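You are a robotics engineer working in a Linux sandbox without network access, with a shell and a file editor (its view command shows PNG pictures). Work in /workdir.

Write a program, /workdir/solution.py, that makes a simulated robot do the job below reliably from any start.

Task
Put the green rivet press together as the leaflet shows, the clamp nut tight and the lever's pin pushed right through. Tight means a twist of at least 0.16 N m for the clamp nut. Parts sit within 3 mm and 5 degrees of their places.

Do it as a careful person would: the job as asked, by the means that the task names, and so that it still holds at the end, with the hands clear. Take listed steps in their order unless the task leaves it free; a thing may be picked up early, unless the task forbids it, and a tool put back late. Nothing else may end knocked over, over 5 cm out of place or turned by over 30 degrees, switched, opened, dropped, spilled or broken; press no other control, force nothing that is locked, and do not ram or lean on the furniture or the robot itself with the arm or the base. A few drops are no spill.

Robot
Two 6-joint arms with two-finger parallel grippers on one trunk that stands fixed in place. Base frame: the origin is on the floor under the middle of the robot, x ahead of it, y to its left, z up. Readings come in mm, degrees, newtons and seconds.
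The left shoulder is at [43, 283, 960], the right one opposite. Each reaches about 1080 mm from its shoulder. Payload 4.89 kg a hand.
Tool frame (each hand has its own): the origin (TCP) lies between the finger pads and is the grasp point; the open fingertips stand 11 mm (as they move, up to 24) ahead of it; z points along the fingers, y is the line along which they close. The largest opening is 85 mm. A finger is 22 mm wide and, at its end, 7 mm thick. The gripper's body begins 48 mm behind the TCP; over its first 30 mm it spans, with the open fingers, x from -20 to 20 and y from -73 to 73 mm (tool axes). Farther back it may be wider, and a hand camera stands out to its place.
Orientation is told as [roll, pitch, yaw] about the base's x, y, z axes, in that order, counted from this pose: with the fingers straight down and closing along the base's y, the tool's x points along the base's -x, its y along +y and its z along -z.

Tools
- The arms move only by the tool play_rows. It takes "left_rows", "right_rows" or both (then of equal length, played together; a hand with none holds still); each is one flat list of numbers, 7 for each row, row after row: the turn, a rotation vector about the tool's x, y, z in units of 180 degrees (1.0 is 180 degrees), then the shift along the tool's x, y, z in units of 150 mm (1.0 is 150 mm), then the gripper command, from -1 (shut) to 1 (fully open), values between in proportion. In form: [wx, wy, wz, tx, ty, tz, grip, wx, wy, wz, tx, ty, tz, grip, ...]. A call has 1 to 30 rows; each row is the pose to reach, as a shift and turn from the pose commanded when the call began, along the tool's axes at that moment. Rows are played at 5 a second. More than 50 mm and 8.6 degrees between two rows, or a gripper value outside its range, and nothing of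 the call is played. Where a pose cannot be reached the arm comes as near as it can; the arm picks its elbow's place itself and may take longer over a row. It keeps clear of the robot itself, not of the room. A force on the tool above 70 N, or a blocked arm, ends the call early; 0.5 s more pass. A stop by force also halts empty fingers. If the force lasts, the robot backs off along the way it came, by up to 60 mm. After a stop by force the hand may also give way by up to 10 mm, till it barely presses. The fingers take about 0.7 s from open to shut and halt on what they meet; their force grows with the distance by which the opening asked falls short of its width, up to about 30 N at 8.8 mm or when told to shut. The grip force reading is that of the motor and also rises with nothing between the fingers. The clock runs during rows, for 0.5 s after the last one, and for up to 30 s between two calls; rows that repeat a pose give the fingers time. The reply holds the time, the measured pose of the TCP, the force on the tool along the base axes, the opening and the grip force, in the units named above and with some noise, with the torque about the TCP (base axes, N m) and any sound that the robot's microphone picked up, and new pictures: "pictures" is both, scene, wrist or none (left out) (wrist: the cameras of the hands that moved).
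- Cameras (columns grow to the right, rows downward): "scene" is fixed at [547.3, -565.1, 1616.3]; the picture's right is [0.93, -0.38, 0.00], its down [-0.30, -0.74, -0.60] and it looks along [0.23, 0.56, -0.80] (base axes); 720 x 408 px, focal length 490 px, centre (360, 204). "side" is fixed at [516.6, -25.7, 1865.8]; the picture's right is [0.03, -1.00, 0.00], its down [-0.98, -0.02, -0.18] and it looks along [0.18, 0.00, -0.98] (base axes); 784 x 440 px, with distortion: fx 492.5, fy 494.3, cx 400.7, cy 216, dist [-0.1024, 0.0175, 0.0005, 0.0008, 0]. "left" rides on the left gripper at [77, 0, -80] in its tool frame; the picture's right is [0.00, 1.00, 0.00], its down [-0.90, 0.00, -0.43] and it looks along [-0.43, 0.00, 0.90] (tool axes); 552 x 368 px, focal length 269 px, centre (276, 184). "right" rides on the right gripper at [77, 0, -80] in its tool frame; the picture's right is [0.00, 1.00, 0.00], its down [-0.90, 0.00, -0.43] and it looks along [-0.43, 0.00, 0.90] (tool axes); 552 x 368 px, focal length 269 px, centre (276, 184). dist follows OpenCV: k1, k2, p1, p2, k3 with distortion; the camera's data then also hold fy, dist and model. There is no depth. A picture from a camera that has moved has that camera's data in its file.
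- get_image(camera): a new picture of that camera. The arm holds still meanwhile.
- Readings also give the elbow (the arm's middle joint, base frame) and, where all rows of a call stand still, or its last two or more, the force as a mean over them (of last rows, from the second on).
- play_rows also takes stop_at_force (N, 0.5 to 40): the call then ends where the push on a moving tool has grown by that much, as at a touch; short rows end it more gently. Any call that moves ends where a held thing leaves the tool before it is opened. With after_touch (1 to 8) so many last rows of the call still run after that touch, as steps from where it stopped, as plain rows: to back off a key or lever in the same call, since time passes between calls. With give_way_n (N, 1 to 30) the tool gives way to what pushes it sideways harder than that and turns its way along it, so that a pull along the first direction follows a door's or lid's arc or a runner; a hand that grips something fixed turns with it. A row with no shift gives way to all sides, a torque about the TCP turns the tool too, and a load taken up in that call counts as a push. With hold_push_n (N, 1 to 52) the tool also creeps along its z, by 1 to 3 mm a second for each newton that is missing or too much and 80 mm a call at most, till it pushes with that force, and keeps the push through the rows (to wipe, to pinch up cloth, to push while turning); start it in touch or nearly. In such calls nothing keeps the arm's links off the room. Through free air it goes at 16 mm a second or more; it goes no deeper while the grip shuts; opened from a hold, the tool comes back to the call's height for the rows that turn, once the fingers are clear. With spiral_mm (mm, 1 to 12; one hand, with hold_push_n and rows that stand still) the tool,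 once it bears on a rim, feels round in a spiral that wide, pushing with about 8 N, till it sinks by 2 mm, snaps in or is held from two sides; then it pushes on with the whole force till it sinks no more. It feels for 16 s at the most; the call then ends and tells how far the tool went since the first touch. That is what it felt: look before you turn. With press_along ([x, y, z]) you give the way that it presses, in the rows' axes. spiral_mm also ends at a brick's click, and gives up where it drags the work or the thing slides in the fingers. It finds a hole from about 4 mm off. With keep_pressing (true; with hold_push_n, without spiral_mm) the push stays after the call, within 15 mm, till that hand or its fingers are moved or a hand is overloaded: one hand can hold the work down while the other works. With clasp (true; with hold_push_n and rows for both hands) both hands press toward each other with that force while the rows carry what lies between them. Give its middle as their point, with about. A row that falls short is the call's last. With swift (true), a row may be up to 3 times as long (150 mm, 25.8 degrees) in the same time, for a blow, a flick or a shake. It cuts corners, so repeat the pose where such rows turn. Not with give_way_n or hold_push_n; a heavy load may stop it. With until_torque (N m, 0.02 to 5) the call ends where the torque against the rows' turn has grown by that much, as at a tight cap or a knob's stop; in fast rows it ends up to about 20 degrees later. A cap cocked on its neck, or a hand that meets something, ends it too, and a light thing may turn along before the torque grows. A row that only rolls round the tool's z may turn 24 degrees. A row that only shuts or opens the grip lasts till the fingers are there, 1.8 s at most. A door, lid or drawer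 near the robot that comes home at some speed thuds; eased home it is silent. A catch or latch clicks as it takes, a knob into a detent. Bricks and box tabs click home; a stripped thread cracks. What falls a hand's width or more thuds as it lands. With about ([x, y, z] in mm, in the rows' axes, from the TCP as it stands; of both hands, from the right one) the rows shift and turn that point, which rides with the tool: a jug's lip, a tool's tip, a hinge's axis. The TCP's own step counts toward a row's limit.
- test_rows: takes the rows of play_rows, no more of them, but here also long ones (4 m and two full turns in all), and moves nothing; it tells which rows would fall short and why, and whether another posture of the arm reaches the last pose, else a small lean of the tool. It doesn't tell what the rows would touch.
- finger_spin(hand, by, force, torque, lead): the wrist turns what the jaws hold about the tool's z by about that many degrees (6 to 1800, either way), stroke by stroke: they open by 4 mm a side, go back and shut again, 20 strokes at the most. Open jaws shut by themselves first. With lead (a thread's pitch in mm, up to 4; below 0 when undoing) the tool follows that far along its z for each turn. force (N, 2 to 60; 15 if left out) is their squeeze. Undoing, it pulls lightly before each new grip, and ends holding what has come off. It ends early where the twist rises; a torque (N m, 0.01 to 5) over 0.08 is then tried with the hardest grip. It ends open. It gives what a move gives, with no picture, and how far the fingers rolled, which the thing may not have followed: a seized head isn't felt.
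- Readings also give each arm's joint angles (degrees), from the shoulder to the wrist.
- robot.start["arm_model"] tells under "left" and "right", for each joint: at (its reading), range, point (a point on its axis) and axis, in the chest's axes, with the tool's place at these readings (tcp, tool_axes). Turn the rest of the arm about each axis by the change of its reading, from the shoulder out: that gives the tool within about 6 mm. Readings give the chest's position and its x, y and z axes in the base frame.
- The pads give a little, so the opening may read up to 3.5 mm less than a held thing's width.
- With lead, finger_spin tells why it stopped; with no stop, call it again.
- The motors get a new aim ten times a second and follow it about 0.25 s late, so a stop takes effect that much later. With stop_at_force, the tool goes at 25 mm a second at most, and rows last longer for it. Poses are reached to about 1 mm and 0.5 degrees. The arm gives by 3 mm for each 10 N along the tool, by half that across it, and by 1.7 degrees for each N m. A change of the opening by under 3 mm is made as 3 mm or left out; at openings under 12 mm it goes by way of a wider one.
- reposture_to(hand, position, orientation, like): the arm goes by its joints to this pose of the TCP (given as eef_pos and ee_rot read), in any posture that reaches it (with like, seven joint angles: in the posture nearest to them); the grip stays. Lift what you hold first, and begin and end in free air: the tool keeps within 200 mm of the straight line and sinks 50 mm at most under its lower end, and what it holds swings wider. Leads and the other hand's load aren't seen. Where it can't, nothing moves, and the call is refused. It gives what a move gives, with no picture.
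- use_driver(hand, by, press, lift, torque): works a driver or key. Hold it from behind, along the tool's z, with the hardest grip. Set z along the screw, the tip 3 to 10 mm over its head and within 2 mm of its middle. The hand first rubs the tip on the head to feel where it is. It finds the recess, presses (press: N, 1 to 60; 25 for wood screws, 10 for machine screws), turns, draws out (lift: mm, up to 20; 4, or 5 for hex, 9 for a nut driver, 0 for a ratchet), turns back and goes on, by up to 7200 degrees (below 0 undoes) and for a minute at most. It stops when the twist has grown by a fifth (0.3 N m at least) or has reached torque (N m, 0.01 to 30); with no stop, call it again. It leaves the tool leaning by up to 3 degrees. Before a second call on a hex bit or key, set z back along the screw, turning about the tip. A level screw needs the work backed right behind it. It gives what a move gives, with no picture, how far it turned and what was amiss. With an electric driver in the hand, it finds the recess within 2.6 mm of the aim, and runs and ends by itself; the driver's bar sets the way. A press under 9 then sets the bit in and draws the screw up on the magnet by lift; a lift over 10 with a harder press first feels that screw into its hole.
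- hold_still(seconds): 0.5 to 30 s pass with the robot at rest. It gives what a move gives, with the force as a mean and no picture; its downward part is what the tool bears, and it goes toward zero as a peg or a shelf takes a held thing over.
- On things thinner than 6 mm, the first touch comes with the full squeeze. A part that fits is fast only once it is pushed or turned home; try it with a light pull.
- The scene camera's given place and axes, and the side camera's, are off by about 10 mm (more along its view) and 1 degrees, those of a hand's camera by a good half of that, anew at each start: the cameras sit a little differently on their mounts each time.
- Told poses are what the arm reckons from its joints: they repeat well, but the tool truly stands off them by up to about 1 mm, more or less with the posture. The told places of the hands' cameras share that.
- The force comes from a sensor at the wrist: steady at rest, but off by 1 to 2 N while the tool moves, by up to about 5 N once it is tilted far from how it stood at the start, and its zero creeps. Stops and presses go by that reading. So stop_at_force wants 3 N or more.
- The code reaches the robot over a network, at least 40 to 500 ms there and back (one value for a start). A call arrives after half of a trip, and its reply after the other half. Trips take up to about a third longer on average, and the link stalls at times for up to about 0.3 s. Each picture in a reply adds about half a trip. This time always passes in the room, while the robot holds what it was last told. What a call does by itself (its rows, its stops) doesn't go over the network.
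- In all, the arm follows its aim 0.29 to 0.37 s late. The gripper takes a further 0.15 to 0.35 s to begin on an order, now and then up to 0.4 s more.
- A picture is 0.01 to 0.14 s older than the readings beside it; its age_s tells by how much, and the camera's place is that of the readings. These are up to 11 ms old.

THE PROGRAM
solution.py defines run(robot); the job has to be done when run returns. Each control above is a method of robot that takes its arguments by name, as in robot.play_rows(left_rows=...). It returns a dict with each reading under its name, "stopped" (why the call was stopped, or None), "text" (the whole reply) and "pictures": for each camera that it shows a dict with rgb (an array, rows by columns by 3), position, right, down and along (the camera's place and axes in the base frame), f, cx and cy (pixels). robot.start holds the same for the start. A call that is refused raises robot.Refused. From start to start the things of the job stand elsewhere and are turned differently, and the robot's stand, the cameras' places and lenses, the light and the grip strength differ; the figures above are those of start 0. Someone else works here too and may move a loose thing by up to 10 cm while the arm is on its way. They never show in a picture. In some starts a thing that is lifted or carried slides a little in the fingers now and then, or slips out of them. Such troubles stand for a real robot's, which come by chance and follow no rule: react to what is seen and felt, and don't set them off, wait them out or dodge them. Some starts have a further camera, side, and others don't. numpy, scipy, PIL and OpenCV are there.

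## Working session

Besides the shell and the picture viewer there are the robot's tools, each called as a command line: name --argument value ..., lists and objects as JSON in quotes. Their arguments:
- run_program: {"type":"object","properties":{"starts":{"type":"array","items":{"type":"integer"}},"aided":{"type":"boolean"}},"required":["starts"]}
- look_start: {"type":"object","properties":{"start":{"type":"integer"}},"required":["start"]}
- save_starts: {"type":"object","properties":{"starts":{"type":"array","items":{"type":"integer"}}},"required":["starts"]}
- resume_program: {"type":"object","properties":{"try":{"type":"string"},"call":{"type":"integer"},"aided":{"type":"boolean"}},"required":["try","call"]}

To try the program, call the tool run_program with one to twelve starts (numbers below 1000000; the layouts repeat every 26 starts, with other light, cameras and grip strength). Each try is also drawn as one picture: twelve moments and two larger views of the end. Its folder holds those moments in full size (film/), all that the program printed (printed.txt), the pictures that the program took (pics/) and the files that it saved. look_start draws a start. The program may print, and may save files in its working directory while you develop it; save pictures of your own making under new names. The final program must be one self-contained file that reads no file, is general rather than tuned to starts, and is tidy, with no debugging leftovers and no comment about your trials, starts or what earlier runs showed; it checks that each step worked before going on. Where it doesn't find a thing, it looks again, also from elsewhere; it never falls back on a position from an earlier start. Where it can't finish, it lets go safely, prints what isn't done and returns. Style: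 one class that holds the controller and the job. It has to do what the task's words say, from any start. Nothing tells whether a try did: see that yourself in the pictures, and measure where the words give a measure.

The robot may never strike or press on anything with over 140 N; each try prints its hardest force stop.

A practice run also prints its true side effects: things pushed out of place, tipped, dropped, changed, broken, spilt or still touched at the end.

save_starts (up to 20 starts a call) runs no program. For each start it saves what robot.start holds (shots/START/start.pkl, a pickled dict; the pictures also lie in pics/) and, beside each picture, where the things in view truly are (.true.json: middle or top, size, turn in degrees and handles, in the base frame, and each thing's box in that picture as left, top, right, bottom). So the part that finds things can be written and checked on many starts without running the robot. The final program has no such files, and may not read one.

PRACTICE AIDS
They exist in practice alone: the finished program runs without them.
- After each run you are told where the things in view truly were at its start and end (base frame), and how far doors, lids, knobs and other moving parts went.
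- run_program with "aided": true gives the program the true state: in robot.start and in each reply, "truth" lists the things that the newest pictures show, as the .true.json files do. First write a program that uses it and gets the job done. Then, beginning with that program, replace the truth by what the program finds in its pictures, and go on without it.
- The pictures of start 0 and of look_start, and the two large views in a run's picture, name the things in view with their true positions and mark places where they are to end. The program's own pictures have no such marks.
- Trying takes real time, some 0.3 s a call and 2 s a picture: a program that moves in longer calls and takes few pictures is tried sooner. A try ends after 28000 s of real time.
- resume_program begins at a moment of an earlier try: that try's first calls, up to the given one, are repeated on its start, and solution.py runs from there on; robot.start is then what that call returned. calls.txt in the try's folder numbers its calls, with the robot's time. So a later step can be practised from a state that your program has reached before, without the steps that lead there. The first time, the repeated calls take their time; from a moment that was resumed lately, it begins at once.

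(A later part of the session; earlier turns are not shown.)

```bash
cd /workdir && cat src/3_planning.py src/4_vision.py | head -c 29000
```

```text
    # ------------------------------------------------------------ planning

    def obstacles(self, hand=None, without=None):
        """Points on all that a hand has to keep clear of, each with an extra margin."""
        skipped = (without, hand in self.held and self.held[hand].name)
        clouds = [(apply(pose, SHAPES[name].cloud), 12 if name == 'leaflet' else 0)
                  for name, pose in self.where.items() if name not in skipped]
        if hand:
            clouds.append((apply(self.aim[self.other(hand)], hand_cloud(round(self.gap(self.other(hand))))), 6))
        return np.vstack([np.pad(points, ((0, 0), (0, 1)), constant_values=margin) for points, margin in clouds])

    def clearance(self, hand, pose, gap, cloud, load=None):
        """How near the hand, its wrist and its load come to the bench or to a point of the cloud; 40 at most."""
        bodies = [(hand_solids(gap), hand_corners(gap), pose)]
        if load:
            bodies.append((SHAPES[load.name].solids, SHAPES[load.name].corners, pose @ invert(load.grip)))
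        room = [40]
        for solids, corners, frame in bodies:
            points = apply(invert(frame), cloud[:, :3])
            near = np.maximum(corners.min(0) - points, points - corners.max(0)).max(1) < 40 + cloud[:, 3]
            room.append((distance(solids, points[near]) - cloud[near, 3]).min(initial=40))
            room.append(3 * (apply(frame, corners)[:, 2].min() - self.bench.high) - 2 if self.bench else 40)
        joints = self.posture(hand, pose).joints
        high = cloud[cloud[:, 2] > joints[:, 2].min() - 110]
        room.append((length(high[:, None, :3] - joints) - high[:, 3:]).min(initial=200) - 66)
        return min(room)

    def bother(self, hand, pose, way_out, gaps, cloud):
        """What speaks against gripping or letting go at a pose that is reached along a way; inf if it can't be."""
        postures = [self.posture(hand, shift(share * way_out) @ pose) for share in (0, 1)]
        stretch, roll = max(p.stretch for p in postures), max(abs(p.roll) for p in postures)
        if stretch > LONGEST_STRETCH - 6 or roll > 165:
            return np.inf
        room = self.clearance(hand, pose, gaps[0], cloud)
        for share in np.linspace(0, 1, 2 + int(length(way_out) / 25)):
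            if room > 1.2:
                room = min(room, self.clearance(hand, shift(share * way_out) @ pose, gaps[1], cloud))
        if room <= 1.2:
            return np.inf
        return 6 / room + max(0, stretch - 770) / 20 + (roll / 160) ** 2 / 2 + 6 * abs(pose[2, 1])

    def grasps(self, name, pose):
        """The ways to take a thing at a pose, the most natural first; after a mishap, in a looser order."""
        found, axis, readings = [], pose[:3, 0 if name == 'lever' else 2], [pose]
        whims = np.random.default_rng(self.mishaps[name])
        if name in REVERSIBLE and abs(axis[2]) < 0.9:
            readings.append(pose @ about(SHAPES[name].middle, turn('x', 180)))
        for spot, held in product(GRIPS[name], readings):
            centre, standing = apply(held, spot.point), spot.across is None and abs(axis[2]) > 0.9
            if spot.across is None:
                yaws = range(0, 360, 15) if standing else bearing(axis) + np.array([0, 180])
            else:
                across = held[:3, spot.across]
                held = about(centre, spin(swing(across, across * [1, 1, 0]))) @ held
                yaws = bearing(across) + np.array([90, -90]) if abs(across[2]) < 0.3 else []
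            for yaw, lean, bite in product(yaws, (10, 15, 0, 20, 30, 40, 45, -10, -20, -30, -45), (7, 5.5, 4, 2.5)):
                ahead = bite if standing and abs(lean) < 40 else bite - 8 * abs(np.sin(np.radians(lean)))
                tool = shift(centre) @ attitude(yaw, lean) @ shift(0, 0, ahead - fingertip(spot.width))
                averted = turn('z', yaw)[:3, 0] @ pose[:3, :3] @ spot.facing < -0.5
                found.append(SimpleNamespace(
                    name=name, width=spot.width, grip=invert(held) @ tool, reach=invert(pose) @ tool,
                    cost=spot.cost + abs(lean - spot.lean) / 20 + (7 - bite) ** 2 / 10
                    + 3 * whims.random() * min(self.mishaps[name], 2),
                    fitting=abs(lean - spot.lean) < spot.leeway and not averted))
        return sorted(found, key=lambda grasp: grasp.cost)

    def taking(self, hand, grasp, pose, cloud):
        """The bother of taking a thing by a grasp, and how far to open the fingers for it."""
        own = apply(invert(grasp.reach), SHAPES[grasp.name].cloud)
        width = round(grasp.width)
        options = [(np.inf, WIDE)]
        if distance(hand_solids(width)[4:], own).min() > 1.5:
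            options = [(self.bother(hand, pose @ grasp.reach, np.array([0, 0, 55]), (width, width + play), cloud)
                        + 8 / play, width + play) for play in (18, 9)]
        return min(options)

    def best_goal(self, hand, hold, width, goals, way_out, cloud, known):
        """Of the poses at which a thing may be set, the one that suits the hand's hold best, after its bother."""
        options, width, tools = [(np.inf, None)], round(width), goals @ hold
        downward = tools[:, 2, 2] < STEEPEST
        for goal, tool in zip(goals[downward], tools[downward]):
            key = (hand, width, *tool[:3].round(1).ravel())
            if key not in known:
                known[key] = self.bother(hand, tool, way_out, (width, width + 9), cloud)
            options.append((known[key], goal))
        return min(options, key=lambda option: option[0])

    def plan(self, name, pose, hands, stops=None, takings=None):
        """The best hand and grasp to take a part from a pose to its place or else to one of the stops, or None."""
        goals, way_out = self.places(name) if stops is None else (stops, np.array([0, 0, 55]))
        cloud, known, best = self.obstacles(without=name), {}, SimpleNamespace(cost=1000)
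        takings = {} if takings is None else takings
        for (number, grasp), hand in product(enumerate(self.grasps(name, pose)), hands):
            if (grasp.cost + 1 > best.cost or (stops is None and not grasp.fitting)
                    or (goals @ grasp.grip)[:, 2, 2].min() > STEEPEST):
                continue
            if (number, hand) not in takings:
                takings[number, hand] = self.taking(hand, grasp, pose, cloud)
            taking, opening = takings[number, hand]
            if grasp.cost + taking + 0.2 < best.cost:
                setting, goal = self.best_goal(hand, grasp.grip, grasp.width, goals, way_out, cloud, known)
                if grasp.cost + taking + setting < best.cost:
                    best = SimpleNamespace(**{**vars(grasp), 'cost': grasp.cost + taking + setting},
                                           hand=hand, goal=goal, opening=opening, final=stops is None)
        return best if best.cost < 1000 else None

    def places(self, name):
        """The poses in which a part sits right, and the way out from there to where it is lined up."""
        place, parent = SEATS[name], self.where[SEATS[name].parent]
        poses = [parent @ place.pose @ turn('z', angle) for angle in range(0, 360, 15 if name in ROUND else 360)]
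        return np.array(poses), -parent[:3, :3] @ place.way * (place.depth + 7)

    def free_spots(self, name, near):
        """Points on the bench with room all round for a thing and a hand, the nearest to a point first."""
        spots = np.mgrid[400:1200:30, -600:600:30, 1:2].reshape(3, -1).T
        spots = spots[distance([self.bench], spots * [1, 1, 0] + [0, 0, 300]) < -45 - SHAPES[name].span / 2, :2]
        room = cKDTree(self.obstacles(without=name)[:, :2]).query(spots)[0] - SHAPES[name].span
        order = np.argsort(length(spots - near[:2]) + 8 * np.maximum(0, 50 - room))
        chosen = []
        for spot in spots[order][room[order] > 15]:
            if all(length(spot - other) > 70 for other in chosen):
                chosen.append(spot)
        return chosen[:6]

    def on_bench(self, name, resting, spot, yaw):
        pose = turn('z', yaw) @ resting @ shift(-SHAPES[name].middle)
        return shift(*spot, self.bench.high - apply(pose, SHAPES[name].corners)[:, 2].min()) @ pose

    def relay(self, name, hands):
        """A plan to shift a part on the bench, best to where one of the hands gets it to its place; or None."""
        goal, takings, makeshift = self.places(name)[0][0], {}, None
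        spots = self.free_spots(name, goal[:3, 3] * [0.8, 0.5, 0])
        for (resting, _), spot in product(STOPS[name], spots):
            upright = name in ROUND and resting[2, 2] > 0.9
            heading = bearing(goal[:3, 0]) if name not in ROUND else 90
            for yaw in [0] if upright else heading + np.array([0, 45, -45, 90, -90, 180]):
                stop = self.on_bench(name, resting, spot, yaw)
                stops = np.array([stop @ turn('z', angle) for angle in range(0, 360, 30 if name in ROUND else 360)])
                first = self.plan(name, self.where[name], self.free_hands(), stops, takings)
                if first and self.plan(name, first.goal, hands):
                    return first
                makeshift = makeshift or first
        return makeshift

    def make_room(self, name):
        """A plan to take away the loose part that lies nearest to this one, or None."""
        tree = cKDTree(apply(self.where[name], SHAPES[name].cloud))
        loose = (set(SEATS) & set(self.where)) - self.done - {name} - {load.name for load in self.held.values()}
        _, nearest = min([(60, '')] + [(tree.query(apply(self.where[other], SHAPES[other].cloud))[0].min(), other)
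                                       for other in loose])
        return self.relay(nearest, HANDS) if nearest else None

    # ------------------------------------------------------------ seeing

    def look(self, hand):
        """Takes a picture with a hand's camera. A hand's first picture has to show mostly bench."""
        shot = self.robot.get_image(camera=hand)['pictures'][hand]
        rgb, told = shot['rgb'].astype(np.float32), camera_pose(shot)
        bench = self.bench_colour.setdefault(hand, np.median(rgb[90:230, 130:420], axis=(0, 1)))
        tools = {side: self.tool(side) for side in HANDS}
        tools[hand] = told @ invert(self.mount[hand])
        image = cv2.GaussianBlur(rgb * np.float32(130 / bench.mean()), (0, 0), 0.6)
        slopes = np.stack([cv2.Sobel(image, -1, *order) / 8 for order in ((1, 0), (0, 1))], axis=-1)
        return SimpleNamespace(hand=hand, told=told, offset=np.zeros(3), tools=tools,
                               gaps={side: round(self.gap(side)) for side in HANDS},
                               focal=shot['f'], centre=np.array([shot['cx'], shot['cy']]) - 0.5,
                               size=np.array(rgb.shape[1::-1]), colours=colour_maps(rgb, bench),
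                               image=image, slopes=slopes)

    def eye(self, view):
        return shift(view.offset) @ view.told @ self.mount_error[view.hand]

    def project(self, view, points):
        """The pixels of points, and which of them lie in the picture."""
        local = apply(invert(self.eye(view)), points)
        pixels = view.focal * local[..., :2] / np.maximum(local[..., 2:], 1) + view.centre
        return pixels, (local[..., 2] > 20) & (pixels > 3).all(-1) & (pixels < view.size - 4).all(-1)

    def blockers(self, view, names):
        """The hands and these things as groups of solids, each with its pose and a margin."""
        groups = [(hand_solids(view.gaps[side])[:-2 if side == view.hand else None], view.tools[side], 1.0)
                  for side in HANDS]
        return groups + [(SHAPES[name].solids, self.where[name], -1.2) for name in names]

    def in_sight(self, view, name, pose, points, own=True):
        eye = self.eye(view)[:3, 3]
        seen = self.project(view, points)[1]
        groups = self.blockers(view, set(self.where) - {name}) + own * [(SHAPES[name].solids, pose, -0.25)]
        for solids, frame, margin in groups:
            back = invert(frame)
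            seen[seen] = ~screened(solids, apply(back, points[seen]), apply(back, eye), margin)
        return seen

    def unexplained(self, view, name=None):
        """The pixels that show neither a hand nor a piece of a known thing that might be taken for this one."""
        alike = {name and SHAPES[name].solids[0].colour, 'paper', name != 'die' and 'wood'}
        pieces = [([solid for solid in SHAPES[other].solids if solid.colour in alike], pose, 0)
                  for other, pose in self.where.items() if other != name]
        free = np.ones(view.size[::-1], np.uint8)
        for solids, frame, _ in self.blockers(view, []) + pieces:
            for solid in solids:
                corners = apply(frame, np.vstack(solid.corners))
                if apply(invert(self.eye(view)), corners)[:, 2].min() > 5:
                    cv2.fillConvexPoly(free, cv2.convexHull(self.project(view, corners)[0].astype(np.int32)), 0)
        return cv2.erode(free, np.ones((4, 4), np.uint8))

    def visible_edges(self, view, name, pose):
        """Points on the edges of a thing that a picture should show distinctly, with pixels and normals."""
        points, directions, numbers = outline_of(SHAPES[name], apply(invert(pose), self.eye(view)[:3, 3]))
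        points, directions = apply(pose, points), directions @ pose[:3, :3].T
        wanted = 0.08 * np.minimum(np.bincount(numbers), EDGE_WORTH).sum()
        keep = self.in_sight(view, name, pose, points)
        points, numbers = points[keep], numbers[keep]
        pixels = self.project(view, points)[0]
        along = unit(self.project(view, points + 0.1 * directions[keep])[0] - pixels)
        normals = along[:, ::-1] * [1, -1]
        one, two = cKDTree(pixels).query_pairs(6, output_type='ndarray').T
        twins = ((numbers[one] != numbers[two]) & (abs((along[one] * along[two]).sum(1)) > 0.9)
                 & (abs(((pixels[one] - pixels[two]) * normals[one]).sum(1)) < 2.5))
        keep = ~np.isin(np.arange(len(points)), [one[twins], two[twins]])
        eye, points, normals, numbers = self.eye(view), points[keep], normals[keep], numbers[keep]
        local = apply(invert(eye), points)
        inward = -(normals * local[:, :2]).sum(1) / local[:, 2]
        pull = np.column_stack([normals, inward]) * view.focal / local[:, 2:] @ eye[:3, :3].T
        return SimpleNamespace(points=points, pixels=pixels[keep], normals=normals, pull=pull, wanted=wanted,
                               shares=np.minimum(1, EDGE_WORTH / np.bincount(numbers)[numbers]))

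    def match(self, view, name, pose, reach):
        """Pairs the visible edges of a thing at this pose with edges in the picture."""
        edges = self.visible_edges(view, name, pose)
        image, colour = view.image, SHAPES[name].solids[0].colour
        if reach > 3 and colour != 'wood':
            image = np.dstack([image, 100 * view.colours[COLOURS.index(colour)]])
        edges.misses, strengths = nearest_edges(image, edges.pixels, edges.normals, reach)
        edges.weights = ramp(strengths, 4, 20)
        return edges

    def scan(self, name, views, pose, directions):
        """Slides a thing over a plane and returns the few poses at which its edges meet the most contrast."""
        offsets = np.mgrid[-16:17, -16:17].reshape(2, -1).T @ directions * 0.6 * SHAPES[name].step
        scores = np.zeros(len(offsets))
        for view in views:
            edges = self.visible_edges(view, name, pose)
            pixels, inside = self.project(view, edges.points + offsets[:, None])
            columns, rows = np.moveaxis((pixels + 0.5) * inside[..., None], -1, 0).astype(int)
            across = (view.slopes[rows, columns] @ edges.normals[:, :, None])[..., 0]
            scores += (inside * ramp(length(across), 3, 16)) @ edges.shares
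        grid = scores.reshape(33, 33).astype(np.float32)
        peaks = np.flatnonzero(grid == cv2.dilate(grid, np.ones((3, 3))))
        return [shift(offsets[peak]) @ pose for peak in peaks[np.argsort(-scores[peaks])[:3]]]

    def refine(self, name, pose, views, slack, axes=np.eye(4), reaches=(6, 4, 2.5, 1.5, 1.5)):
        """Fits a thing's edges to pictures. Slack is how far it may shift along and turn about the axes."""
        frame = axes.copy()
        frame[:3, 3] = apply(pose, SHAPES[name].middle)
        inside, twist = invert(frame) @ pose, np.zeros(6)
        for reach in reaches:
            found = [self.match(view, name, pose, reach) for view in views]
            jacobian = np.vstack([leverage(edges, frame @ shift(twist[:3])) for edges in found])
            step, support = robust_step(jacobian, found, slack, twist, reach, PICTURE_WORTH)
            twist += step
            pose = frame @ nudge(twist) @ inside
        return SimpleNamespace(pose=pose, support=support)

    def likeness(self, name, poses, views, masks=None):
        """How well the colours on and around a thing agree with the pictures; with masks, for many poses."""
        form, chance = SHAPES[name], np.random.default_rng(0)
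        spots, labels = form.skin, form.colours
        if form.solids[0].colour == 'wood':
            spots = np.vstack([edge for edge in form.edges if edge[0, 2] > form.corners[:, 2].min()])
            spots[:, 3:] = 0, 0, 1
        chosen = chance.permutation(len(spots))[:140 if len(poses) > 200 else 400]
        halo = chance.permutation(form.halo[abs(form.halo[:, 3:] @ poses[0, 2, :3]) < 0.5, :3])[:24]
        turned = np.swapaxes(poses[:, :3, :3], 1, 2)
        points = np.vstack([spots[chosen, :3], halo]) @ turned + poses[:, None, :3, 3]
        normals, own = spots[chosen, 3:] @ turned, len(chosen)
        labels = np.append(labels[chosen], [form.colours[0]] * len(halo))
        mirrors = labels[:own] == np.where(normals[..., 2] < 0.5, COLOURS.index('steel'), -1)
        mirrors |= labels[:own] == np.where(normals[..., 2] > 0.9, COLOURS.index('brass'), -1)
        agreed, asked = np.zeros((2, *points.shape[:2]))
        for number, view in enumerate(views):
            pixels, inside = self.project(view, points)
            columns, rows = np.moveaxis((pixels + 0.5) * inside[..., None], -1, 0).astype(int)
            sight = unit(self.eye(view)[:3, 3] - form.middle @ turned - poses[:, :3, 3])
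            weight = 1.0 * inside * (masks[number][rows, columns] if masks else
                                     self.in_sight(view, name, poses[0], points[0], own=False))
            weight[:, :own] *= np.maximum((normals @ sight[..., None])[..., 0], 0) * ~mirrors
            agreed += weight * view.colours[labels, rows, columns]
            asked += weight
        on = agreed[:, :own].sum(1) / (asked[:, :own].sum(1) + 0.04 * (~mirrors).sum(1) + 0.1)
        return on * (1 - (agreed[:, own:].sum(1) + 1) / (asked[:, own:].sum(1) + 2))

    def coverage(self, views, masks, colour, points):
        """How much of a colour the pictures show around each point."""
        agreed, asked = np.zeros((2, len(points)))
        for view, mask in zip(views, masks):
            pixels, inside = self.project(view, points)
            columns, rows = ((pixels + 0.5) * inside[:, None]).astype(int).T
            amount = cv2.blur(view.colours[COLOURS.index(colour)].astype(np.float32) * mask, (9, 9))
            agreed += inside * mask[rows, columns] * amount[rows, columns]
            asked += inside * mask[rows, columns]
        return agreed / (asked + 0.3)

    def outline_bench(self, views, height):
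        grid = np.moveaxis(np.mgrid[350:1500:10, -1000:1000:10, height:height + 1], 0, -1)
        share = self.coverage(views, [self.unexplained(view) for view in views], 'bench', grid.reshape(-1, 3))
        area = cv2.morphologyEx((share > 0.6).astype(np.uint8).reshape(grid.shape[:2]), cv2.MORPH_OPEN, np.ones((5, 5)))
        _, pieces, sizes, _ = cv2.connectedComponentsWithStats(area)
        top = grid[pieces == 1 + sizes[1:, cv2.CC_STAT_AREA].argmax()][:, 0, :2]
        self.bench = prism('bench', cv2.boxPoints(cv2.minAreaRect(top.astype(np.float32))), 0, height)

    def footing(self, name, poses, floor):
        """The share of a lying thing that would, at each pose, be over the bench and clear of all else."""
        skin = np.random.default_rng(0).permutation(SHAPES[name].skin[:, :3])[:12]
        points = (skin @ np.swapaxes(poses[:, :3, :3], 1, 2) + poses[:, None, :3, 3]).reshape(-1, 3)
        points[:, 2] = floor + 4
        clear = distance([self.bench], points * [1, 1, 0.5]) < 0
        for other, pose in self.where.items():
            clear &= distance(SHAPES[other].solids, apply(invert(pose), points)) > 0
        return clear.reshape(len(poses), -1).mean(1)

    def search(self, name, views, resting, floor, yaws=range(0, 360, 15)):
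        """The likeliest poses of a thing that rests in this attitude at this height, by colour."""
        form, masks = SHAPES[name], [self.unexplained(view, name) for view in views]
        landmark = apply(resting, np.vstack(form.solids[0].corners).mean(0))
        drop = floor - apply(resting, form.corners)[:, 2].min()
        resting = shift(*-landmark[:2], drop) @ resting
        cell, (low, high) = 2 * form.step, np.percentile(self.bench.outline, [0, 100], axis=0)
        spots = np.mgrid[low[0]:high[0]:cell, low[1]:high[1]:cell, 1:2].reshape(3, -1).T
        away = np.min([length((spots - shoulder)[:, :2]) for shoulder in self.shoulder.values()], axis=0)
        spots = spots[(distance([self.bench], spots) < 0) & (away < 1000 + form.span)]
        spots[:, 2] = landmark[2] + drop
        yaws = [0] if name in ROUND and abs(resting[2, 2]) > 0.99 else yaws
        spots = spots[np.argsort(-self.coverage(views, masks, form.solids[0].colour, spots))[:6000 // len(yaws)]]
        places = np.array([(x, y, yaw) for x, y, _ in spots for yaw in yaws])

        def judge(tried):
            poses = flat_poses(tried) @ resting
            footing = self.footing(name, poses, floor) if abs(resting[2, 2]) < 0.9 else 1
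            return self.likeness(name, poses, views, masks) * footing ** 2

        scores, best, chance = judge(places), [], np.random.default_rng(0)
        for _ in range(6):
            place = places[scores.argmax()]
            scores[(length(places[:, :2] - place[:2]) < 25) & (abs(wrap(places[:, 2] - place[2])) < 50)] = -1
            for size in (1, 0.5, 0.25):
                tries = place + size * chance.normal(size=(100, 3)) * [cell, cell, 8 * (len(yaws) > 1)]
                tries[0] = place
                worth = judge(tries)
                place = tries[worth.argmax()]
            best.append((worth.max(), flat_poses(place[None])[0] @ resting))
        return [pose for _, pose in sorted(best, key=lambda found: -found[0])[:4]]

    def showing(self, views, point):
        """The three nearest pictures that show a point."""
        views = sorted(views, key=lambda view: length(view.told[:3, 3] - point))
        return [view for view in views if self.project(view, point[None])[1][0]][:3]

    def fits(self, name, views, guesses, slack, axes=None):
        """Fits each guessed pose to the pictures; the fit that they bear out best comes first."""
        fits = []
        for guess in guesses:
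            near = self.showing(views, apply(guess, SHAPES[name].middle))
            fit = self.refine(name, guess, near if near and name != 'leaflet' else views, slack,
                              turn('z', bearing(guess[:3, 0])) if axes is None else axes)
            fit.colour = self.likeness(name, fit.pose[None], views)[0]
            fit.worth = (0.1 + fit.colour) * fit.support ** 2
            fits.append(fit)
        return sorted(fits, key=lambda fit: -fit.worth)

    def polish(self, name, views, guesses, propped=False):
        """Fits a resting thing from the guessed poses, then from likely ones around the best of them."""
        slack = (15, 15, 0.5, 25, 0.7, 15) if name == 'lever' else (15, 15, 0.3, 0.2, 0.2, 15)
        slack = np.maximum(slack, 7 * propped)
        likely = []
        for fit in self.fits(name, views, guesses, slack)[:3]:
            near = self.showing(views, apply(fit.pose, SHAPES[name].middle))
            likely += [fit.pose] + self.scan(name, near, fit.pose, np.eye(3)[:2])
        if name == 'lever':
            rolled = [likely[0] @ turn('x', roll) for roll in np.arange(22.5, 180, 22.5)]
            near = self.showing(views, apply(likely[0], SHAPES[name].middle))
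            likely += [self.scan(name, near, pose, np.eye(3)[:2])[0] for pose in rolled]
        fits = self.fits(name, views, likely, slack) + self.fits(name, views, guesses[:2], slack / 100)
        fit = max(fits, key=lambda fit: fit.worth)
        if name == 'lever' and fit.pose[2, 2] < 0:
            fit.pose = fit.pose @ turn('x', 180)
        return fit

    def find_fixture(self, name, views):
        """The pose of the leaflet, the die's block or the lever's cradle that the pictures bear out best."""
        floor, yaw = self.bench.high, bearing(self.where['base'][:3, 0])
        if name == 'block':
            guesses = [shift(apply(self.where['die'], (0, 0, 14))) @ turn('z', angle) for angle in range(0, 360, 30)]
        elif name == 'cradle':
            guesses = [pose @ shift(along, 0, 0) for pose in self.search(name, views, np.eye(4), floor, [yaw])
                       for along in (-24, -12, 0, 12, 24)]
            guesses.append(shift(*apply(self.where['lever'], (68, 0, 0))[:2], floor) @ turn('z', yaw))
        else:
            guesses = self.search(name, views, np.eye(4), floor, range(-45, 46, 15))
        return self.polish(name, views, guesses)

    def find(self, name, views, fallen=False):
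        """The pose of a resting part that the pictures bear out best."""
        fits, thickest = [], np.vstack(SHAPES[name].solids[0].corners).mean(0)
        rests = RESTS[name] + fallen * FALLS[name]
        for resting, height in rests + fallen * [(resting, PLATE) for resting, _ in rests]:
            fits.append(self.polish(name, views, self.search(name, views, resting, self.bench.high + height)))
            if name not in ROUND or abs(resting[2, 2]) < 0.9:
                pose = fits[-1].pose
                fits.append(self.polish(name, views, [about(apply(pose, thickest), turn('z', 180)) @ pose]))
        fit = max(fits, key=lambda fit: fit.worth)
        near = self.showing(views, apply(fit.pose, SHAPES[name].middle))
        if name in self.handled and fit.support < 0.7 and len(near) > 1:
            rival = self.polish(name, views, [shift(0, 0, height) @ fit.pose for height in (0, 5, 10)], propped=True)
            fit = rival if rival.worth > 1.3 * fit.worth else fit
        return fit

    def calibrate(self, views, base, twists):
        """Fits the base's pose together with the twists by which the cameras sit off their told places."""
        twists, offsets = np.array(twists, float), np.zeros((len(views), 3))
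        for reach, give in ((14, 6), (10, 6), (7, 4), (4, 2), (2.5, 0.5), (1.5, 0.4), (1.5, 0.4)):
            self.mount_error = {hand: nudge(twist) for hand, twist in zip(HANDS, twists)}
            blocks, found = [], []
            for number, view in enumerate(views):
                view.offset = offsets[number]
                edges = self.match(view, 'base', base, reach)
                block = np.zeros((len(edges.misses), 18 + offsets.size))
                first = 6 + 6 * HANDS.index(view.hand)
                block[:, :6] = leverage(edges, base)
                block[:, first:first + 6] = -leverage(edges, self.eye(view))
                block[:, 18 + 3 * number:21 + 3 * number] = -edges.pull
                blocks.append(block)
                found.append(edges)
            slack = [50, 50, 50, 0.01, 0.01, 20] + [6, 6, 8, 0.6, 0.6, 0.6] * 2 + [give] * offsets.size
            strain = np.concatenate([np.zeros(6), twists.ravel(), offsets.ravel()])
            step, support = robust_step(np.vstack(blocks), found, slack, strain, reach)
            base = base @ nudge(step[:6] * [1, 1, 1, 0, 0, 1])
            twists += step[6:18].reshape(2, 6)
            offsets += step[18:].reshape(-1, 3)
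        return SimpleNamespace(base=base, twists=twists, support=support)

    def viewpoint(self, hand, target, veer, lean):
        """A free pose within reach from which a hand's camera looks at a point from well above, or None."""
        heading, cloud = bearing(target - self.shoulder[hand]), self.obstacles(hand)
        for tilt, far in product((0, 10, 20, 30, 40), range(230, 400, 20)):
            pose = (shift(target) @ turn('z', heading) @ turn('y', -tilt) @ attitude(veer, lean)
                    @ shift(-apply(self.mount[hand], (0, 0, far))))
            posture = self.posture(hand, pose)
            if (pose[2, 3] > self.bench.high + 160 and posture.stretch < 795 and abs(posture.roll) < 168
                    and self.clearance(hand, 
```

```bash
cd /workdir && cat src/3_planning.py src/4_vision.py | tail -c +29001
```

```text
pose, WIDE, cloud) >= 25):
                return pose
        return None

    def look_at(self, target, veer=0, lean=0, hands=HANDS):
        """A close picture of a point, as a list that is empty if no free hand can take it."""
        for hand in sorted(hands, key=lambda side: length(target - self.shoulder[side])):
            if hand not in self.held:
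                self.park(self.other(hand))
                pose = self.viewpoint(hand, target, veer, lean)
                if pose is not None:
                    self.opening[hand] = WIDE
                    self.travel(hand, pose)
                    return [self.look(hand)]
        return []

    def look_across(self, hand, name):
        """Brings a hand's camera to where it best tells how the other hand's load stands before its place."""
        carrier = self.other(hand)
        pose, view = self.where[name], self.look(carrier)
        self.opening[hand] = self.opening[hand] if hand in self.held else 30
        gap = round(self.gap(hand)) if hand in self.held else 30
        wrist = np.column_stack([self.posture(carrier, self.aim[carrier]).joints, [60] * 3])
        cloud = np.vstack([self.obstacles(hand), wrist])
        cloud = np.vstack([cloud, cloud - np.append(self.places(name)[1], 0)])

        def knowledge(picture):
            rows = leverage(self.visible_edges(picture, name, pose), pose)
            return rows.T @ rows / max(1, len(rows) / PICTURE_WORTH)

        known, options = knowledge(view) + np.eye(6) / 25, []
        for yaw, lean, far in product(range(-90, 91, 15), (20, 40, 55), (140, 180, 230, 290, 360)):
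            tool = shift(pose[:3, 3]) @ attitude(yaw, lean) @ shift(-apply(self.mount[hand], (0, -0.2 * far, far)))
            posture = self.posture(hand, tool)
            if (posture.stretch < 795 and abs(posture.roll) < 165
                    and self.clearance(hand, tool, gap, cloud, self.held.get(hand)) >= 20):
                picture = SimpleNamespace(**{**vars(view), 'hand': hand, 'told': tool @ self.mount[hand],
                                             'tools': {**view.tools, hand: tool}, 'gaps': {**view.gaps, hand: gap}})
                side_on = abs(unit((picture.told - pose)[:3, 3]) @ self.aim[carrier][:3, 1])
                options.append(((2 - side_on) * np.trace(np.linalg.inv(known + knowledge(picture))[:3, :3]), tool))
        for _, tool in sorted(options, key=lambda option: option[0])[:7:2]:
            with suppress(RuntimeError):
                self.travel(hand, tool)
                return

    def overview(self, aside=0):
        """Pictures of the whole bench from above."""
        views = []
        for hand in self.free_hands():
            side = np.sign(self.shoulder[hand][1])
            self.park(self.other(hand))
            self.opening[hand] = WIDE
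            for x, y, z, yaw, lean in ((690, 330, 1090, 0, 0), (850, 370, 1050, -90, 0), (660, 130, 1110, 0, 28)):
                self.travel(hand, shift(x, side * (y + aside) + 50, z) @ attitude(side * yaw, lean))
                views.append(self.look(hand))
        return views

    def locate(self, name, views):
        """Finds a resting part for sure. Pictures that it takes to that end are added to the views."""
        for number, veer in enumerate((0, 75, -75, None, 0, 140, -140, 40)):
            if views:
                fit = self.find(name, views, fallen=name in self.handled or number > 1)
                middle = apply(fit.pose, SHAPES[name].middle)
                close = [view for view in self.showing(views, middle) if length(view.told[:3, 3] - middle) < 300]
                clear = fit.support > 0.55 or (number > 1 and fit.worth > 0.11)
                if clear and fit.colour > 0.15 and len(close) > (name in self.handled):
                    self.where[name] = fit.pose
                    return
            views += self.look_at(middle, veer) if views and veer is not None else self.overview(-90)
        raise RuntimeError(f'the {name} is not to be seen')

    def lose(self, name):
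        """Notes that a part is no longer where it was thought to be."""
        self.last_seen[name] = np.append(apply(self.where.pop(name), SHAPES[name].middle)[:2], self.bench.high)

    def find_base(self):
        """Finds the bench, the leaflet, the base and how the cameras sit."""
        self.views, around = self.overview(), []
        self.outline_bench(self.views, 740)
        guesses = [self.search('base', self.views, np.eye(4), height)[0] for height in range(700, 781, 20)]
        self.where['base'] = guesses[2]
        self.where['leaflet'] = self.find_fixture('leaflet', self.views).pose
        middle = apply(guesses[2], (45, 0, 10))
        for hand, (veer, lean) in product(HANDS[::-1], ((-150, 0), (-75, -5), (0, 25), (75, -15), (150, 0))):
            around += self.look_at(middle, veer, lean, [hand])
        flip = about(SHAPES['base'].middle, turn('z', 180))
        fits = [self.calibrate(around, pose, np.zeros((2, 6))) for guess in guesses for pose in (guess, guess @ flip)]
        fit = max(fits, key=lambda fit: fit.support)
        fit = self.calibrate(around, fit.base, fit.twists)
        if fit.support < 0.7:
            raise RuntimeError('the base is not to be seen')
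        self.where['base'] = fit.base
        self.outline_bench(self.views, fit.base[2, 3] - PLATE)
        self.views += around[2::5]
        del self.where['leaflet']
        self.where['leaflet'] = self.find_fixture('leaflet', self.views).pose

    def find_parts(self):
        for name in PLAINEST_FIRST:
            if name not in self.where:
                self.locate(name, self.views)
        for name in ('block', 'cradle'):
            fit = self.find_fixture(name, self.views)
            if fit.support < 0.5:
                fit = self.find_fixture(name, self.views + self.look_at(apply(fit.pose, SHAPES[name].middle), 60))
            if fit.support > 0.42:
                self.where[name] = fit.pose
        self.views.clear()
```

```bash
cd /workdir && cat src/5_job.py
```

```text
    # ------------------------------------------------------------ handling

    def anchored_look(self, hand):
        """A picture whose camera is set right by the base in it, as the arm stands a little off its told pose."""
        view, base = self.look(hand), self.where['base']
        fit = self.refine('base', base, [view], (0.6, 0.6, 0.6, 0.01, 0.01, 0.01), reaches=(4, 2.5, 1.5, 1.5))
        view.offset = base[:3, 3] - fit.pose[:3, 3]
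        return view

    def watch(self, *hands):
        """Pictures of the press by these hands; they also tell how the head stands in its play on the column."""
        views, base = [self.anchored_look(hand) for hand in hands], self.where['base']
        if 'head' in self.done:
            yaws = spin_of(invert(base) @ self.where['head'])[2], -1.5, 0, 1.5
            fits = [self.refine('head', base @ SEATS['head'].pose @ turn('z', yaw) @ turn('y', 0.4), views,
                                (0.5, 0.6, 0.4, 0.2, 0.4, 1.5), base) for yaw in yaws]
            fit = max(fits, key=lambda fit: fit.support)
            self.where['head'] = fit.pose if fit.support > 0.4 else self.where['head']
        return views

    def holds(self, hand):
        return hand in self.held and abs(self.gap(hand) - self.held[hand].width + 0.7) < 3

    def aligned(self, pose, goal):
        """A round thing's pose, laid on the goal's axis with the least turn."""
        pose = spin(swing(pose[:3, 2], goal[:3, 2])) @ pose
        return shift(goal[:3, 3] - pose[:3, 3]) @ pose

    def apart(self, name, pose, other):
        """The farthest that any point of a thing moves from one pose to another."""
        return length(apply(pose, SHAPES[name].corners) - apply(other, SHAPES[name].corners)).max()

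    def pick(self, plan):
        """Takes a thing as planned, watching it on the way down; False if the plan no longer suits."""
        hand, name = plan.hand, plan.name
        self.park(self.other(hand), self.where[name], plan.goal)
        self.opening[hand] = plan.opening
        self.travel(hand, shift(0, 0, 55) @ self.where[name] @ plan.reach)
        for above, below in ((55, 22), (22, 0)):
            before, fit = self.where[name], self.polish(name, [self.look(hand)], [self.where[name]])
            if fit.worth < FAINTEST or fit.colour < 0.12:
                self.lose(name)
                self.move_by(hand, (0, 0, 40), pace=10)
                return False
            self.where[name] = pose = self.aligned(before, fit.pose) if name in ROUND else fit.pose
            if (self.apart(name, before, pose) > 10 or abs((pose @ plan.reach)[2, 1]) > 0.1
                    or self.taking(hand, plan, pose, self.obstacles(without=name))[0] == np.inf):
                return False
            self.settle(hand, shift(0, 0, above) @ pose @ plan.reach)
            self.move(hand, shift(0, 0, below) @ pose @ plan.reach, pace=4, stop_at_force=5)
            if self.tool(hand)[2, 3] - (pose @ plan.reach)[2, 3] > below + 2.5:
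                self.lose(name)
                self.mishaps[name] += 1
                raise RuntimeError(f'the fingers met something on the way to the {name}')
        self.set_fingers(hand, 0)
        plan.origin = self.where[name] @ plan.reach @ invert(plan.grip)
        plan.trusted, plan.doubtful, plan.outside = plan.grip, False, None
        self.held[hand] = plan
        self.handled.add(name)
        if not self.holds(hand):
            self.mishaps[name] += 1
            raise RuntimeError(f'the fingers missed the {name}')
        self.move_by(hand, (0, 0, 20), pace=4)
        self.move_by(hand, (0, 0, 25), pace=10)
        self.check_hold(hand, [self.look(hand)])
        return True

    def check_hold(self, hand, views):
        """Measures the pose of what a hand holds. The first of the pictures is that hand's own.

        The part is taken to have slid or tilted between the pads only if that fits the pictures clearly better."""
        load = self.held[hand]
        name, alone = load.name, len(views) == 1
        if not self.holds(hand):
            raise RuntimeError(f'the {name} has slipped out')
        if name == 'pin' and load.width == 18 and self.gap(hand) < 17:
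            load.width, load.trusted = 16, turn('z', 30) @ load.trusted
        tool = shift(views[0].offset) @ views[0].tools[hand]
        pose, give = tool @ invert(load.trusted), 1 if name == 'lever' else 0.15
        fit = self.refine(name, pose, views, (1, 0.5, 0.7, 0.15, give, give), tool)
        if fit.support < 0.75 or (name == 'lever' and not alone):
            pads, plane = apply(tool, (0, 0, fingertip(load.width) - 6)), tool[:3, [0, 2]].T
            tilted = [about(pads, spin(tool[:3, 1] * angle)) @ pose for angle in (0, -3, 3, -7, 7, -14, 14, -24, 24)]
            tilted += [self.scan(name, views, guess, plane)[0] for guess in tilted]
            for guesses, tilt in ((self.scan(name, views, pose, plane), give), (tilted, 3)):
                rival = self.fits(name, views, guesses, (3, 0.5, 3, 0.15, tilt, give), tool)[0]
                vague = alone or (SHAPES[name].ribbed and guesses is tilted)
                fit = rival if rival.support > fit.support + (0.27 if vague else 0.12) else fit
        if name == 'lever' and not alone and load.outside is None:
            slid = self.scan(name, views[1:], fit.pose, fit.pose[:3, [0, 2]].T * [[0.5], [0.2]])[0]
            fit = self.refine(name, slid, views, (0.5, 0.5, 0.5, 0.15, 0.5, 0.5), tool, reaches=(2.5, 1.5, 1.5))
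        if fit.support < 0.33 and not (alone and load.outside is None):
            raise RuntimeError(f'the {name} does not sit right in the hand')
        load.grip, self.where[name] = invert(fit.pose) @ tool, fit.pose
        load.doubtful = alone and (load.doubtful or fit.support < 0.33 or self.apart(name, pose, fit.pose) > 2.5)
        load.trusted = load.trusted if alone else load.grip
        return fit.pose

    def let_go(self, hand):
        self.set_fingers(hand, self.held.pop(hand).width + 9)

    def lower(self, hand, depth):
        """Lowers a load till it bears on something, lets go and lifts the hand."""
        self.move_by(hand, (0, 0, -depth), pace=2, stop_at_force=4)
        self.let_go(hand)
        self.move_by(hand, (0, 0, 50), pace=10)

    def set_down(self, hand, goal):
        """Sets what a hand holds on the bench."""
        load = self.held[hand]
        self.park(self.other(hand), goal)
        self.travel(hand, shift(0, 0, 55) @ goal @ load.trusted)
        self.move_by(hand, (0, 0, -45), pace=5, stop_at_force=5)
        self.lower(hand, 16)
        self.where[load.name] = goal

    def roll_upright(self):
        """Rolls the lever under the shut fingertips till its bar stands on edge, as the jaws need it."""
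        pose, cloud, up = self.where['lever'], self.obstacles(without='lever'), np.array([0, 0, 40])
        aside, ways = np.cross([0, 0, HANDLE], pose[:3, 0]) * np.arctan2(pose[2, 1], pose[2, 2]), []
        for hand, along, flip in product(self.free_hands(), (140, 168, 196), (0, 180)):
            top = apply(pose, (along, 0, 0)) + (0, 0, HANDLE + fingertip(0))
            start, end = (shift(top + share * aside) @ attitude(bearing(aside) + flip) for share in (-0.5, 1.5))
            ways.append((max(self.bother(hand, tool, up, (0, 0), cloud) for tool in (start, end)), hand, start))
        bother, hand, start = min(ways, key=lambda way: way[0])
        if bother == np.inf:
            raise RuntimeError('the lever lies on its side where no hand can roll it')
        self.park(self.other(hand))
        self.opening[hand] = 0
        self.travel(hand, shift(up) @ start)
        if not self.move(hand, shift(0, 0, -5) @ start, pace=2, stop_at_force=3):
            self.move_by(hand, 2 * aside, pace=2, hold_push_n=5)
        self.move_by(hand, up, pace=8)
        self.lose('lever')

    def bring_near(self, name, hands):
        """A plan by which one of the hands takes a part to its place; if need be the part is shifted first."""
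        for _ in range(6):
            for part in PLAINEST_FIRST:
                if part not in self.where:
                    self.locate(part, self.look_at(self.last_seen[part]))
            if name == 'lever' and abs(self.where[name][2, 1]) > 0.26:
                self.roll_upright()
                continue
            plan = self.plan(name, self.where[name], hands)
            if plan:
                return plan
            plan = self.relay(name, hands) or self.make_room(name)
            if not plan:
                self.lose(name)
                raise RuntimeError(f'no hand can take the {name} from where it lies')
            if self.pick(plan):
                self.set_down(plan.hand, plan.goal)
        raise RuntimeError(f'the {name} does not come within reach')

    def fetch(self, name, hands=HANDS):
        """Gets a part into one of the hands, gripped as its place needs it, and tells into which."""
        for _ in range(6):
            for hand, load in list(self.held.items()):
                if not load.final:
                    self.set_down(hand, load.goal)
                elif load.name == name:
                    return hand
            self.pick(self.bring_near(name, hands))
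        raise RuntimeError(f'the {name} could not be taken')

    def present(self, hand):
        """Carries a part to just before its place; higher, if it is in doubt how it sits in the hand."""
        load = self.held[hand]
        (goals, way_out), cloud = self.places(load.name), self.obstacles(without=load.name)
        bother, goal = self.best_goal(hand, load.trusted, load.width, goals, way_out, cloud, {})
        if bother == np.inf:
            raise RuntimeError(f'the {load.name} sits too badly in the hand')
        doubt = load.doubtful * min(30, self.apart(load.name, invert(load.grip), invert(load.trusted)))
        self.travel(hand, shift(way_out + (0, 0, doubt)) @ goal @ load.trusted)

    def correct(self, hand, pose):
        """Moves a part seen at a pose to just before its place and tells how far off it was."""
        load = self.held[hand]
        goals, way_out = self.places(load.name)
        goal = shift(way_out) @ (self.aligned(pose, goals[0]) if load.name in ROUND else goals[0])
        load.home = apply(goal @ invert(pose), self.tool(hand)[:3, 3]) - way_out
        self.move(hand, goal @ invert(pose) @ self.aim[hand], pace=3, twirl=2)
        return self.apart(load.name, pose, goal)

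    def line_up(self, hand, *helpers):
        """Sets a part right before its place; False if that takes a second camera."""
        for _ in range(4):
            pose = self.check_hold(hand, self.watch(hand, *helpers))
            if self.held[hand].doubtful or self.correct(hand, pose) < 1.2:
                break
        return not self.held[hand].doubtful

    def way_home(self, hand):
        """The way that a lined-up part has still to go."""
        return self.held[hand].home - self.tool(hand)[:3, 3]

    def insert(self, hand, *helpers, forces=(5, 5), beyond=3, short=6):
        """Moves a lined-up part into its place and sees that it has got there, or falls only so far short.

        Where it meets a rim it backs off and tries a little aside. Once the pin is in the fork, it is the lever
        that is moved aside instead. A shallow seat is told only by feeling it lower than its rim."""
        load, lined_up = self.held[hand], dict(self.aim)
        place, inward, force = SEATS[load.name], -unit(self.places(load.name)[1]), forces[0]
        searches = {side: list(place.search @ self.where[place.parent][:3, :3].T) for side in HANDS}
        load.outside, rim = self.aim[hand], place.depth if place.depth > short else -np.inf
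        while True:
            self.move_by(hand, inward * (self.way_home(hand) @ inward + beyond), pace=1.5, stop_at_force=force)
            left = self.way_home(hand) @ inward
            if left < min(short, rim - 1.8) or not self.holds(hand):
                break
            rim = max(rim, left) if left < short else rim
            mover = self.other(hand) if load.name == 'pin' and left < place.depth - 5 else hand
            if not searches[mover]:
                raise RuntimeError(f'the {load.name} does not go in')
            self.move_by(hand, -inward * (6 if load.name == 'pin' else 4), pace=3)
            self.aim[hand] = self.tool(hand)
            advance = (self.aim[mover] - lined_up[mover])[:3, 3] @ inward * inward
            self.move(mover, shift(advance + searches[mover].pop(0)) @ lined_up[mover], pace=1.5, stop_at_force=8)
            force = min(force + 2, forces[1])
        pose = self.check_hold(hand, self.watch(hand, *helpers))
        if length((pose - self.places(load.name)[0][0])[:3, 3]) > 1.25 * short:
            raise RuntimeError(f'the {load.name} has shifted in the fingers')

    def sits(self, name, views, goal, least=0):
        """Tells whether a part is seen in its place. If it is seen close by, its pose is noted as well."""
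        fit = self.fits(name, views, [goal], (1, 1, 1.5, 1, 1, 1.5))[0]
        if fit.worth < max(least, FAINTEST):
            return False
        self.where[name] = fit.pose
        return length(apply(fit.pose, SHAPES[name].middle) - apply(goal, SHAPES[name].middle)) < 2.5

    def inspect(self, name):
        """Tells whether pictures from several sides show a part in its place rather than fallen near it."""
        goal = self.places(name)[0][0]
        views = [view for veer in (-50, 20, 90) for view in self.look_at(apply(goal, SHAPES[name].middle), veer, 15)]
        return self.sits(name, views, goal, 0.75 * self.find(name, views, fallen=True).worth)

    # ------------------------------------------------------------ the steps

    def fit(self, name):
        """Takes a part, sets it in its place and sees that it sits there."""
        middle = apply(self.places(name)[0][0], SHAPES[name].middle)
        if name not in self.where and length((self.last_seen[name] - middle)[:2]) < 50 and self.inspect(name):
            return
        if name == 'ram' and name in self.handled and not self.inspect('spring'):
            self.done.remove('spring')
            self.lose('spring')
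            self.empty_hands()
            raise RuntimeError('the spring is out of its place')
        hand = self.fetch(name)
        helper = self.other(hand)
        self.park(helper)
        self.present(hand)
        if name != 'spring' and self.line_up(hand):
            self.insert(hand)
        else:
            self.look_across(helper, name)
            self.line_up(hand, helper)
            self.insert(hand, helper)
            self.park(helper)
        self.let_go(hand)
        self.move_by(hand, (0, 0, 35), pace=8)
        seated = self.sits(name, self.watch(hand), self.places(name)[0][0])
        if (name == 'spring' or not seated) and not self.inspect(name):
            self.lose(name)
            raise RuntimeError(f'the {name} does not sit in its place')

    def twist(self, hand):
        """The torque with which something resists the hand's clockwise turn."""
        return self.reply[hand + '_wrist_torque'][2]

    def tighten(self):
        """Runs the nut down in quarter turns that keep the fingers clear of the fork, then nips it up."""
        base = self.where['base']
        options = [(hand, bearing(base[:3, 0]) + flip) for hand in HANDS for flip in (0, 180)]

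        def on_nut(yaw, height):
            return shift(apply(base, (0, 0, height + 5))) @ attitude(yaw) @ shift(0, 0, -fingertip(41))

        def strain(hand, yaw):
            postures = [self.posture(hand, on_nut(yaw + angle, 130)) for angle in (-50, 0, 50)]
            return postures[1].stretch + 1000 * (abs(postures[1].roll) > 118)

        hand, yaw = min(options, key=lambda option: strain(*option))
        height = apply(invert(base), self.where['nut'][:3, 3])[2]
        self.park(self.other(hand))
        self.opening[hand] = 52
        self.travel(hand, on_nut(yaw + 45, height + 30))
        base = shift(-self.anchored_look(hand).offset) @ base
        for _ in range(45):
            self.move(hand, on_nut(yaw + 45, height), pace=5, twirl=8.4)
            self.set_fingers(hand, 0)
            if abs(self.gap(hand) - 41) > 2.5:
                self.set_fingers(hand, 50)
                raise RuntimeError('the fingers missed the nut')
            height = max(90, height - PITCH / 4)
            self.where['nut'] = self.where['base'] @ shift(0, 0, height)
            free = self.move(hand, on_nut(yaw - 45, height), twirl=3.5 if height < 93 else 8.4, until_torque=0.095)
            self.set_fingers(hand, 50)
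            if not free and self.nip_up(hand, yaw):
                self.move_by(hand, (0, 0, 35), pace=8)
                if not self.sits('nut', self.watch(hand), self.where['base'] @ shift(0, 0, 90)):
                    raise RuntimeError('the nut is tight but not down on the head')
                return
        raise RuntimeError('the nut does not get tight')

    def nip_up(self, hand, yaw):
        """Turns the nut on by single degrees till it is tight, with a margin for the sensor's noise."""
        left = wrap(bearing(-self.aim[hand][:3, 0]) - yaw) + 45
        if left < 45:
            self.move(hand, self.aim[hand] @ turn('z', -30 * ((90 - left) // 30)))
        slack = []
        for _ in range(6):
            self.follow(hand, [self.aim[hand]])
            slack.append(self.twist(hand))
        self.set_fingers(hand, 0)
        twists = [0, 0]
        while len(twists) < 45 and np.median(twists[-3:]) < TIGHT:
            self.follow(hand, [self.aim[hand] @ turn('z', 1)] * 2)
            twists.append(self.twist(hand) - np.mean(slack))
        self.set_fingers(hand, 50)
        return np.median(twists[-3:]) >= TIGHT

    def drive_home(self, hand):
        """Lets go of the pin, pushes on its head with the shut fingertips and tells whether it is right through."""
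        goals, way_out = self.places('pin')
        outward, end = unit(way_out), apply(goals[0], (0, 0, -25.8)) - (0, 0, 3)

        def way():
            return end - apply(self.tool(hand), (-11, 0, fingertip(0)))

        self.let_go(hand)
        self.move_by(hand, 45 * outward, pace=8)
        self.set_fingers(hand, 0)
        self.move_by(hand, way() + 16 * outward, pace=4, stop_at_force=10)
        for force in (20, 30, 40):
            free = self.move_by(hand, (way() @ outward - 12) * outward, pace=2, stop_at_force=force)
            home = not free and way() @ outward > -2
            self.move_by(hand, (way() @ outward + 16) * outward, pace=2)
            if home:
                break
        self.opening[hand] = 30
        self.move_by(hand, (0, 0, 25), pace=8)
        return home

    def straighten(self, holder, watcher):
        """Leads the head by the lever to the middle of its play, and lowers the lever onto the ram."""
        base = self.where['base']
        for _ in range(4):
            lever = invert(base) @ self.check_hold(holder, self.watch(holder, watcher))
            pivot, yaw = lever[:3, 3], bearing(lever[:3, 0])
            if abs(pivot[1] + BACKLASH) < 0.5 and abs(yaw) < 0.4:
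                break
            change = shift(0, -pivot[1] - BACKLASH, 0) @ about(pivot, turn('z', -yaw))
            self.move(holder, base @ change @ invert(base) @ self.aim[holder], pace=1, stop_at_force=12)
        change = about(pivot, turn('y', LEVER_DROOP - 0.7 + np.degrees(lever[2, 0])))
        self.move(holder, base @ change @ invert(base) @ self.aim[holder], pace=2, stop_at_force=6)

    def is_pinned(self, holder):
        """Tells by a light pull whether the pin holds the lever."""
        hung = self.aim[holder]
        loose = self.move_by(holder, 8 * unit(self.places('lever')[1]), pace=1, stop_at_force=7)
        self.move(holder, hung, pace=2, stop_at_force=8)
        return not loose

    def hang_lever(self):
        """One hand holds the lever in the fork while the other pushes the pin through."""
        handle = apply(self.places('lever')[0][0], (200, 0, 0))
        holder, pusher = sorted(HANDS, key=lambda hand: length(handle - self.shoulder[hand]) - length(
            self.where['base'][:3, 3] - self.shoulder[hand]))
        if not self.held:
            self.bring_near('lever', [holder])
        self.fetch('pin', [pusher])
        self.fetch('lever', [holder])
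        self.park(pusher)
        self.present(holder)
        self.look_across(pusher, 'lever')
        self.line_up(holder, pusher)
        self.insert(holder, forces=(3, 3), beyond=0)
        across = unit(self.places('pin')[1])
        self.move_by(holder, np.cross(across, np.cross(self.way_home(holder), across)), pace=2, stop_at_force=8)
        self.present(pusher)
        if not self.line_up(pusher):
            self.line_up(pusher, holder)
        if not self.holds(holder):
            raise RuntimeError('the lever has slipped out')
        self.insert(pusher, forces=(10, 14), beyond=2, short=11)
        self.move_by(pusher, 3 * across, pace=2)
        if not self.is_pinned(holder):
            raise RuntimeError('the pin has missed the hole in the lever')
        self.done.add('lever')
        if self.drive_home(pusher):
            self.done.add('pin')
        elif not self.is_pinned(holder):
            self.done.remove('lever')
            self.lose('pin')
            raise RuntimeError('the pin has come out')
        with suppress(*self.troubles):
            self.straighten(holder, pusher)
        self.let_go(holder)
        self.move_by(holder, (0, 0, 40), pace=8)
        resting = self.where['base'] @ shift(63, 0, 142) @ turn('y', LEVER_DROOP)
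        if self.sits('lever', self.watch(holder, pusher), resting):
            self.done.add('straightening')

    # ------------------------------------------------------------ the whole job

    def recover(self):
        """After a step has gone wrong: draws back what was on its way in, notes what has slipped, lifts the hands."""
        self.aim = {hand: self.tool(hand) for hand in HANDS}
        for hand, load in sorted(self.held.items(), key=lambda item: item[1].name != 'pin'):
            if not self.holds(hand):
                self.lose(load.name)
                self.let_go(hand)
            elif load.outside is not None:
                self.move(hand, load.outside, pace=4, stop_at_force=30 if load.name == 'pin' else 12)
                load.outside, load.doubtful = None, True
        for hand in HANDS:
            self.move(hand, self.within_reach(hand, shift(0, 0, 40) @ self.aim[hand]), pace=8, stop_at_force=15)

    def empty_hands(self):
        """Puts what the hands hold back where it lay or, failing that, on whatever is beneath."""
        for hand, load in list(self.held.items()):
            with suppress(*self.troubles):
                self.set_down(hand, load.origin)
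            if hand in self.held:
                self.aim[hand] = self.tool(hand)
                self.lower(hand, self.holds(hand) * (self.aim[hand][2, 3] - self.bench.high))
                self.lose(load.name)

    def attempt(self, title, step):
        """Tries a step once. After every third failure the next try begins with empty hands."""
        try:
            step()
            self.done.add(title)
        except self.troubles as trouble:
            print(f'{title}: {trouble}')
            self.failures[title] += 1
            with suppress(*self.troubles):
                self.recover()
                if self.failures[title] % 3 == 0:
                    self.empty_hands()

    def run(self):
        def fitting(*names):
            return {name: partial(self.fit, name) for name in names}

        steps = {'finding the base': self.find_base, 'finding the parts': self.find_parts,
                 **fitting('die', 'guard', 'collar', 'head', 'nut'), 'tightening': self.tighten,
                 **fitting('spring', 'ram'), 'lever': self.hang_lever}
        while set(steps) - self.done and max(self.failures.values(), default=0) < 15:
            title = next(title for title in steps if title not in self.done)
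            self.attempt(title, steps[title])
        for hand in HANDS:
            with suppress(*self.troubles):
                self.park(hand)
        undone = [title for title in (*steps, 'pin', 'straightening') if title not in self.done]
        print('Not done: ' + ', '.join(undone) if undone else 'The press is put together.')


def run(robot):
    RivetPress(robot).run()
```

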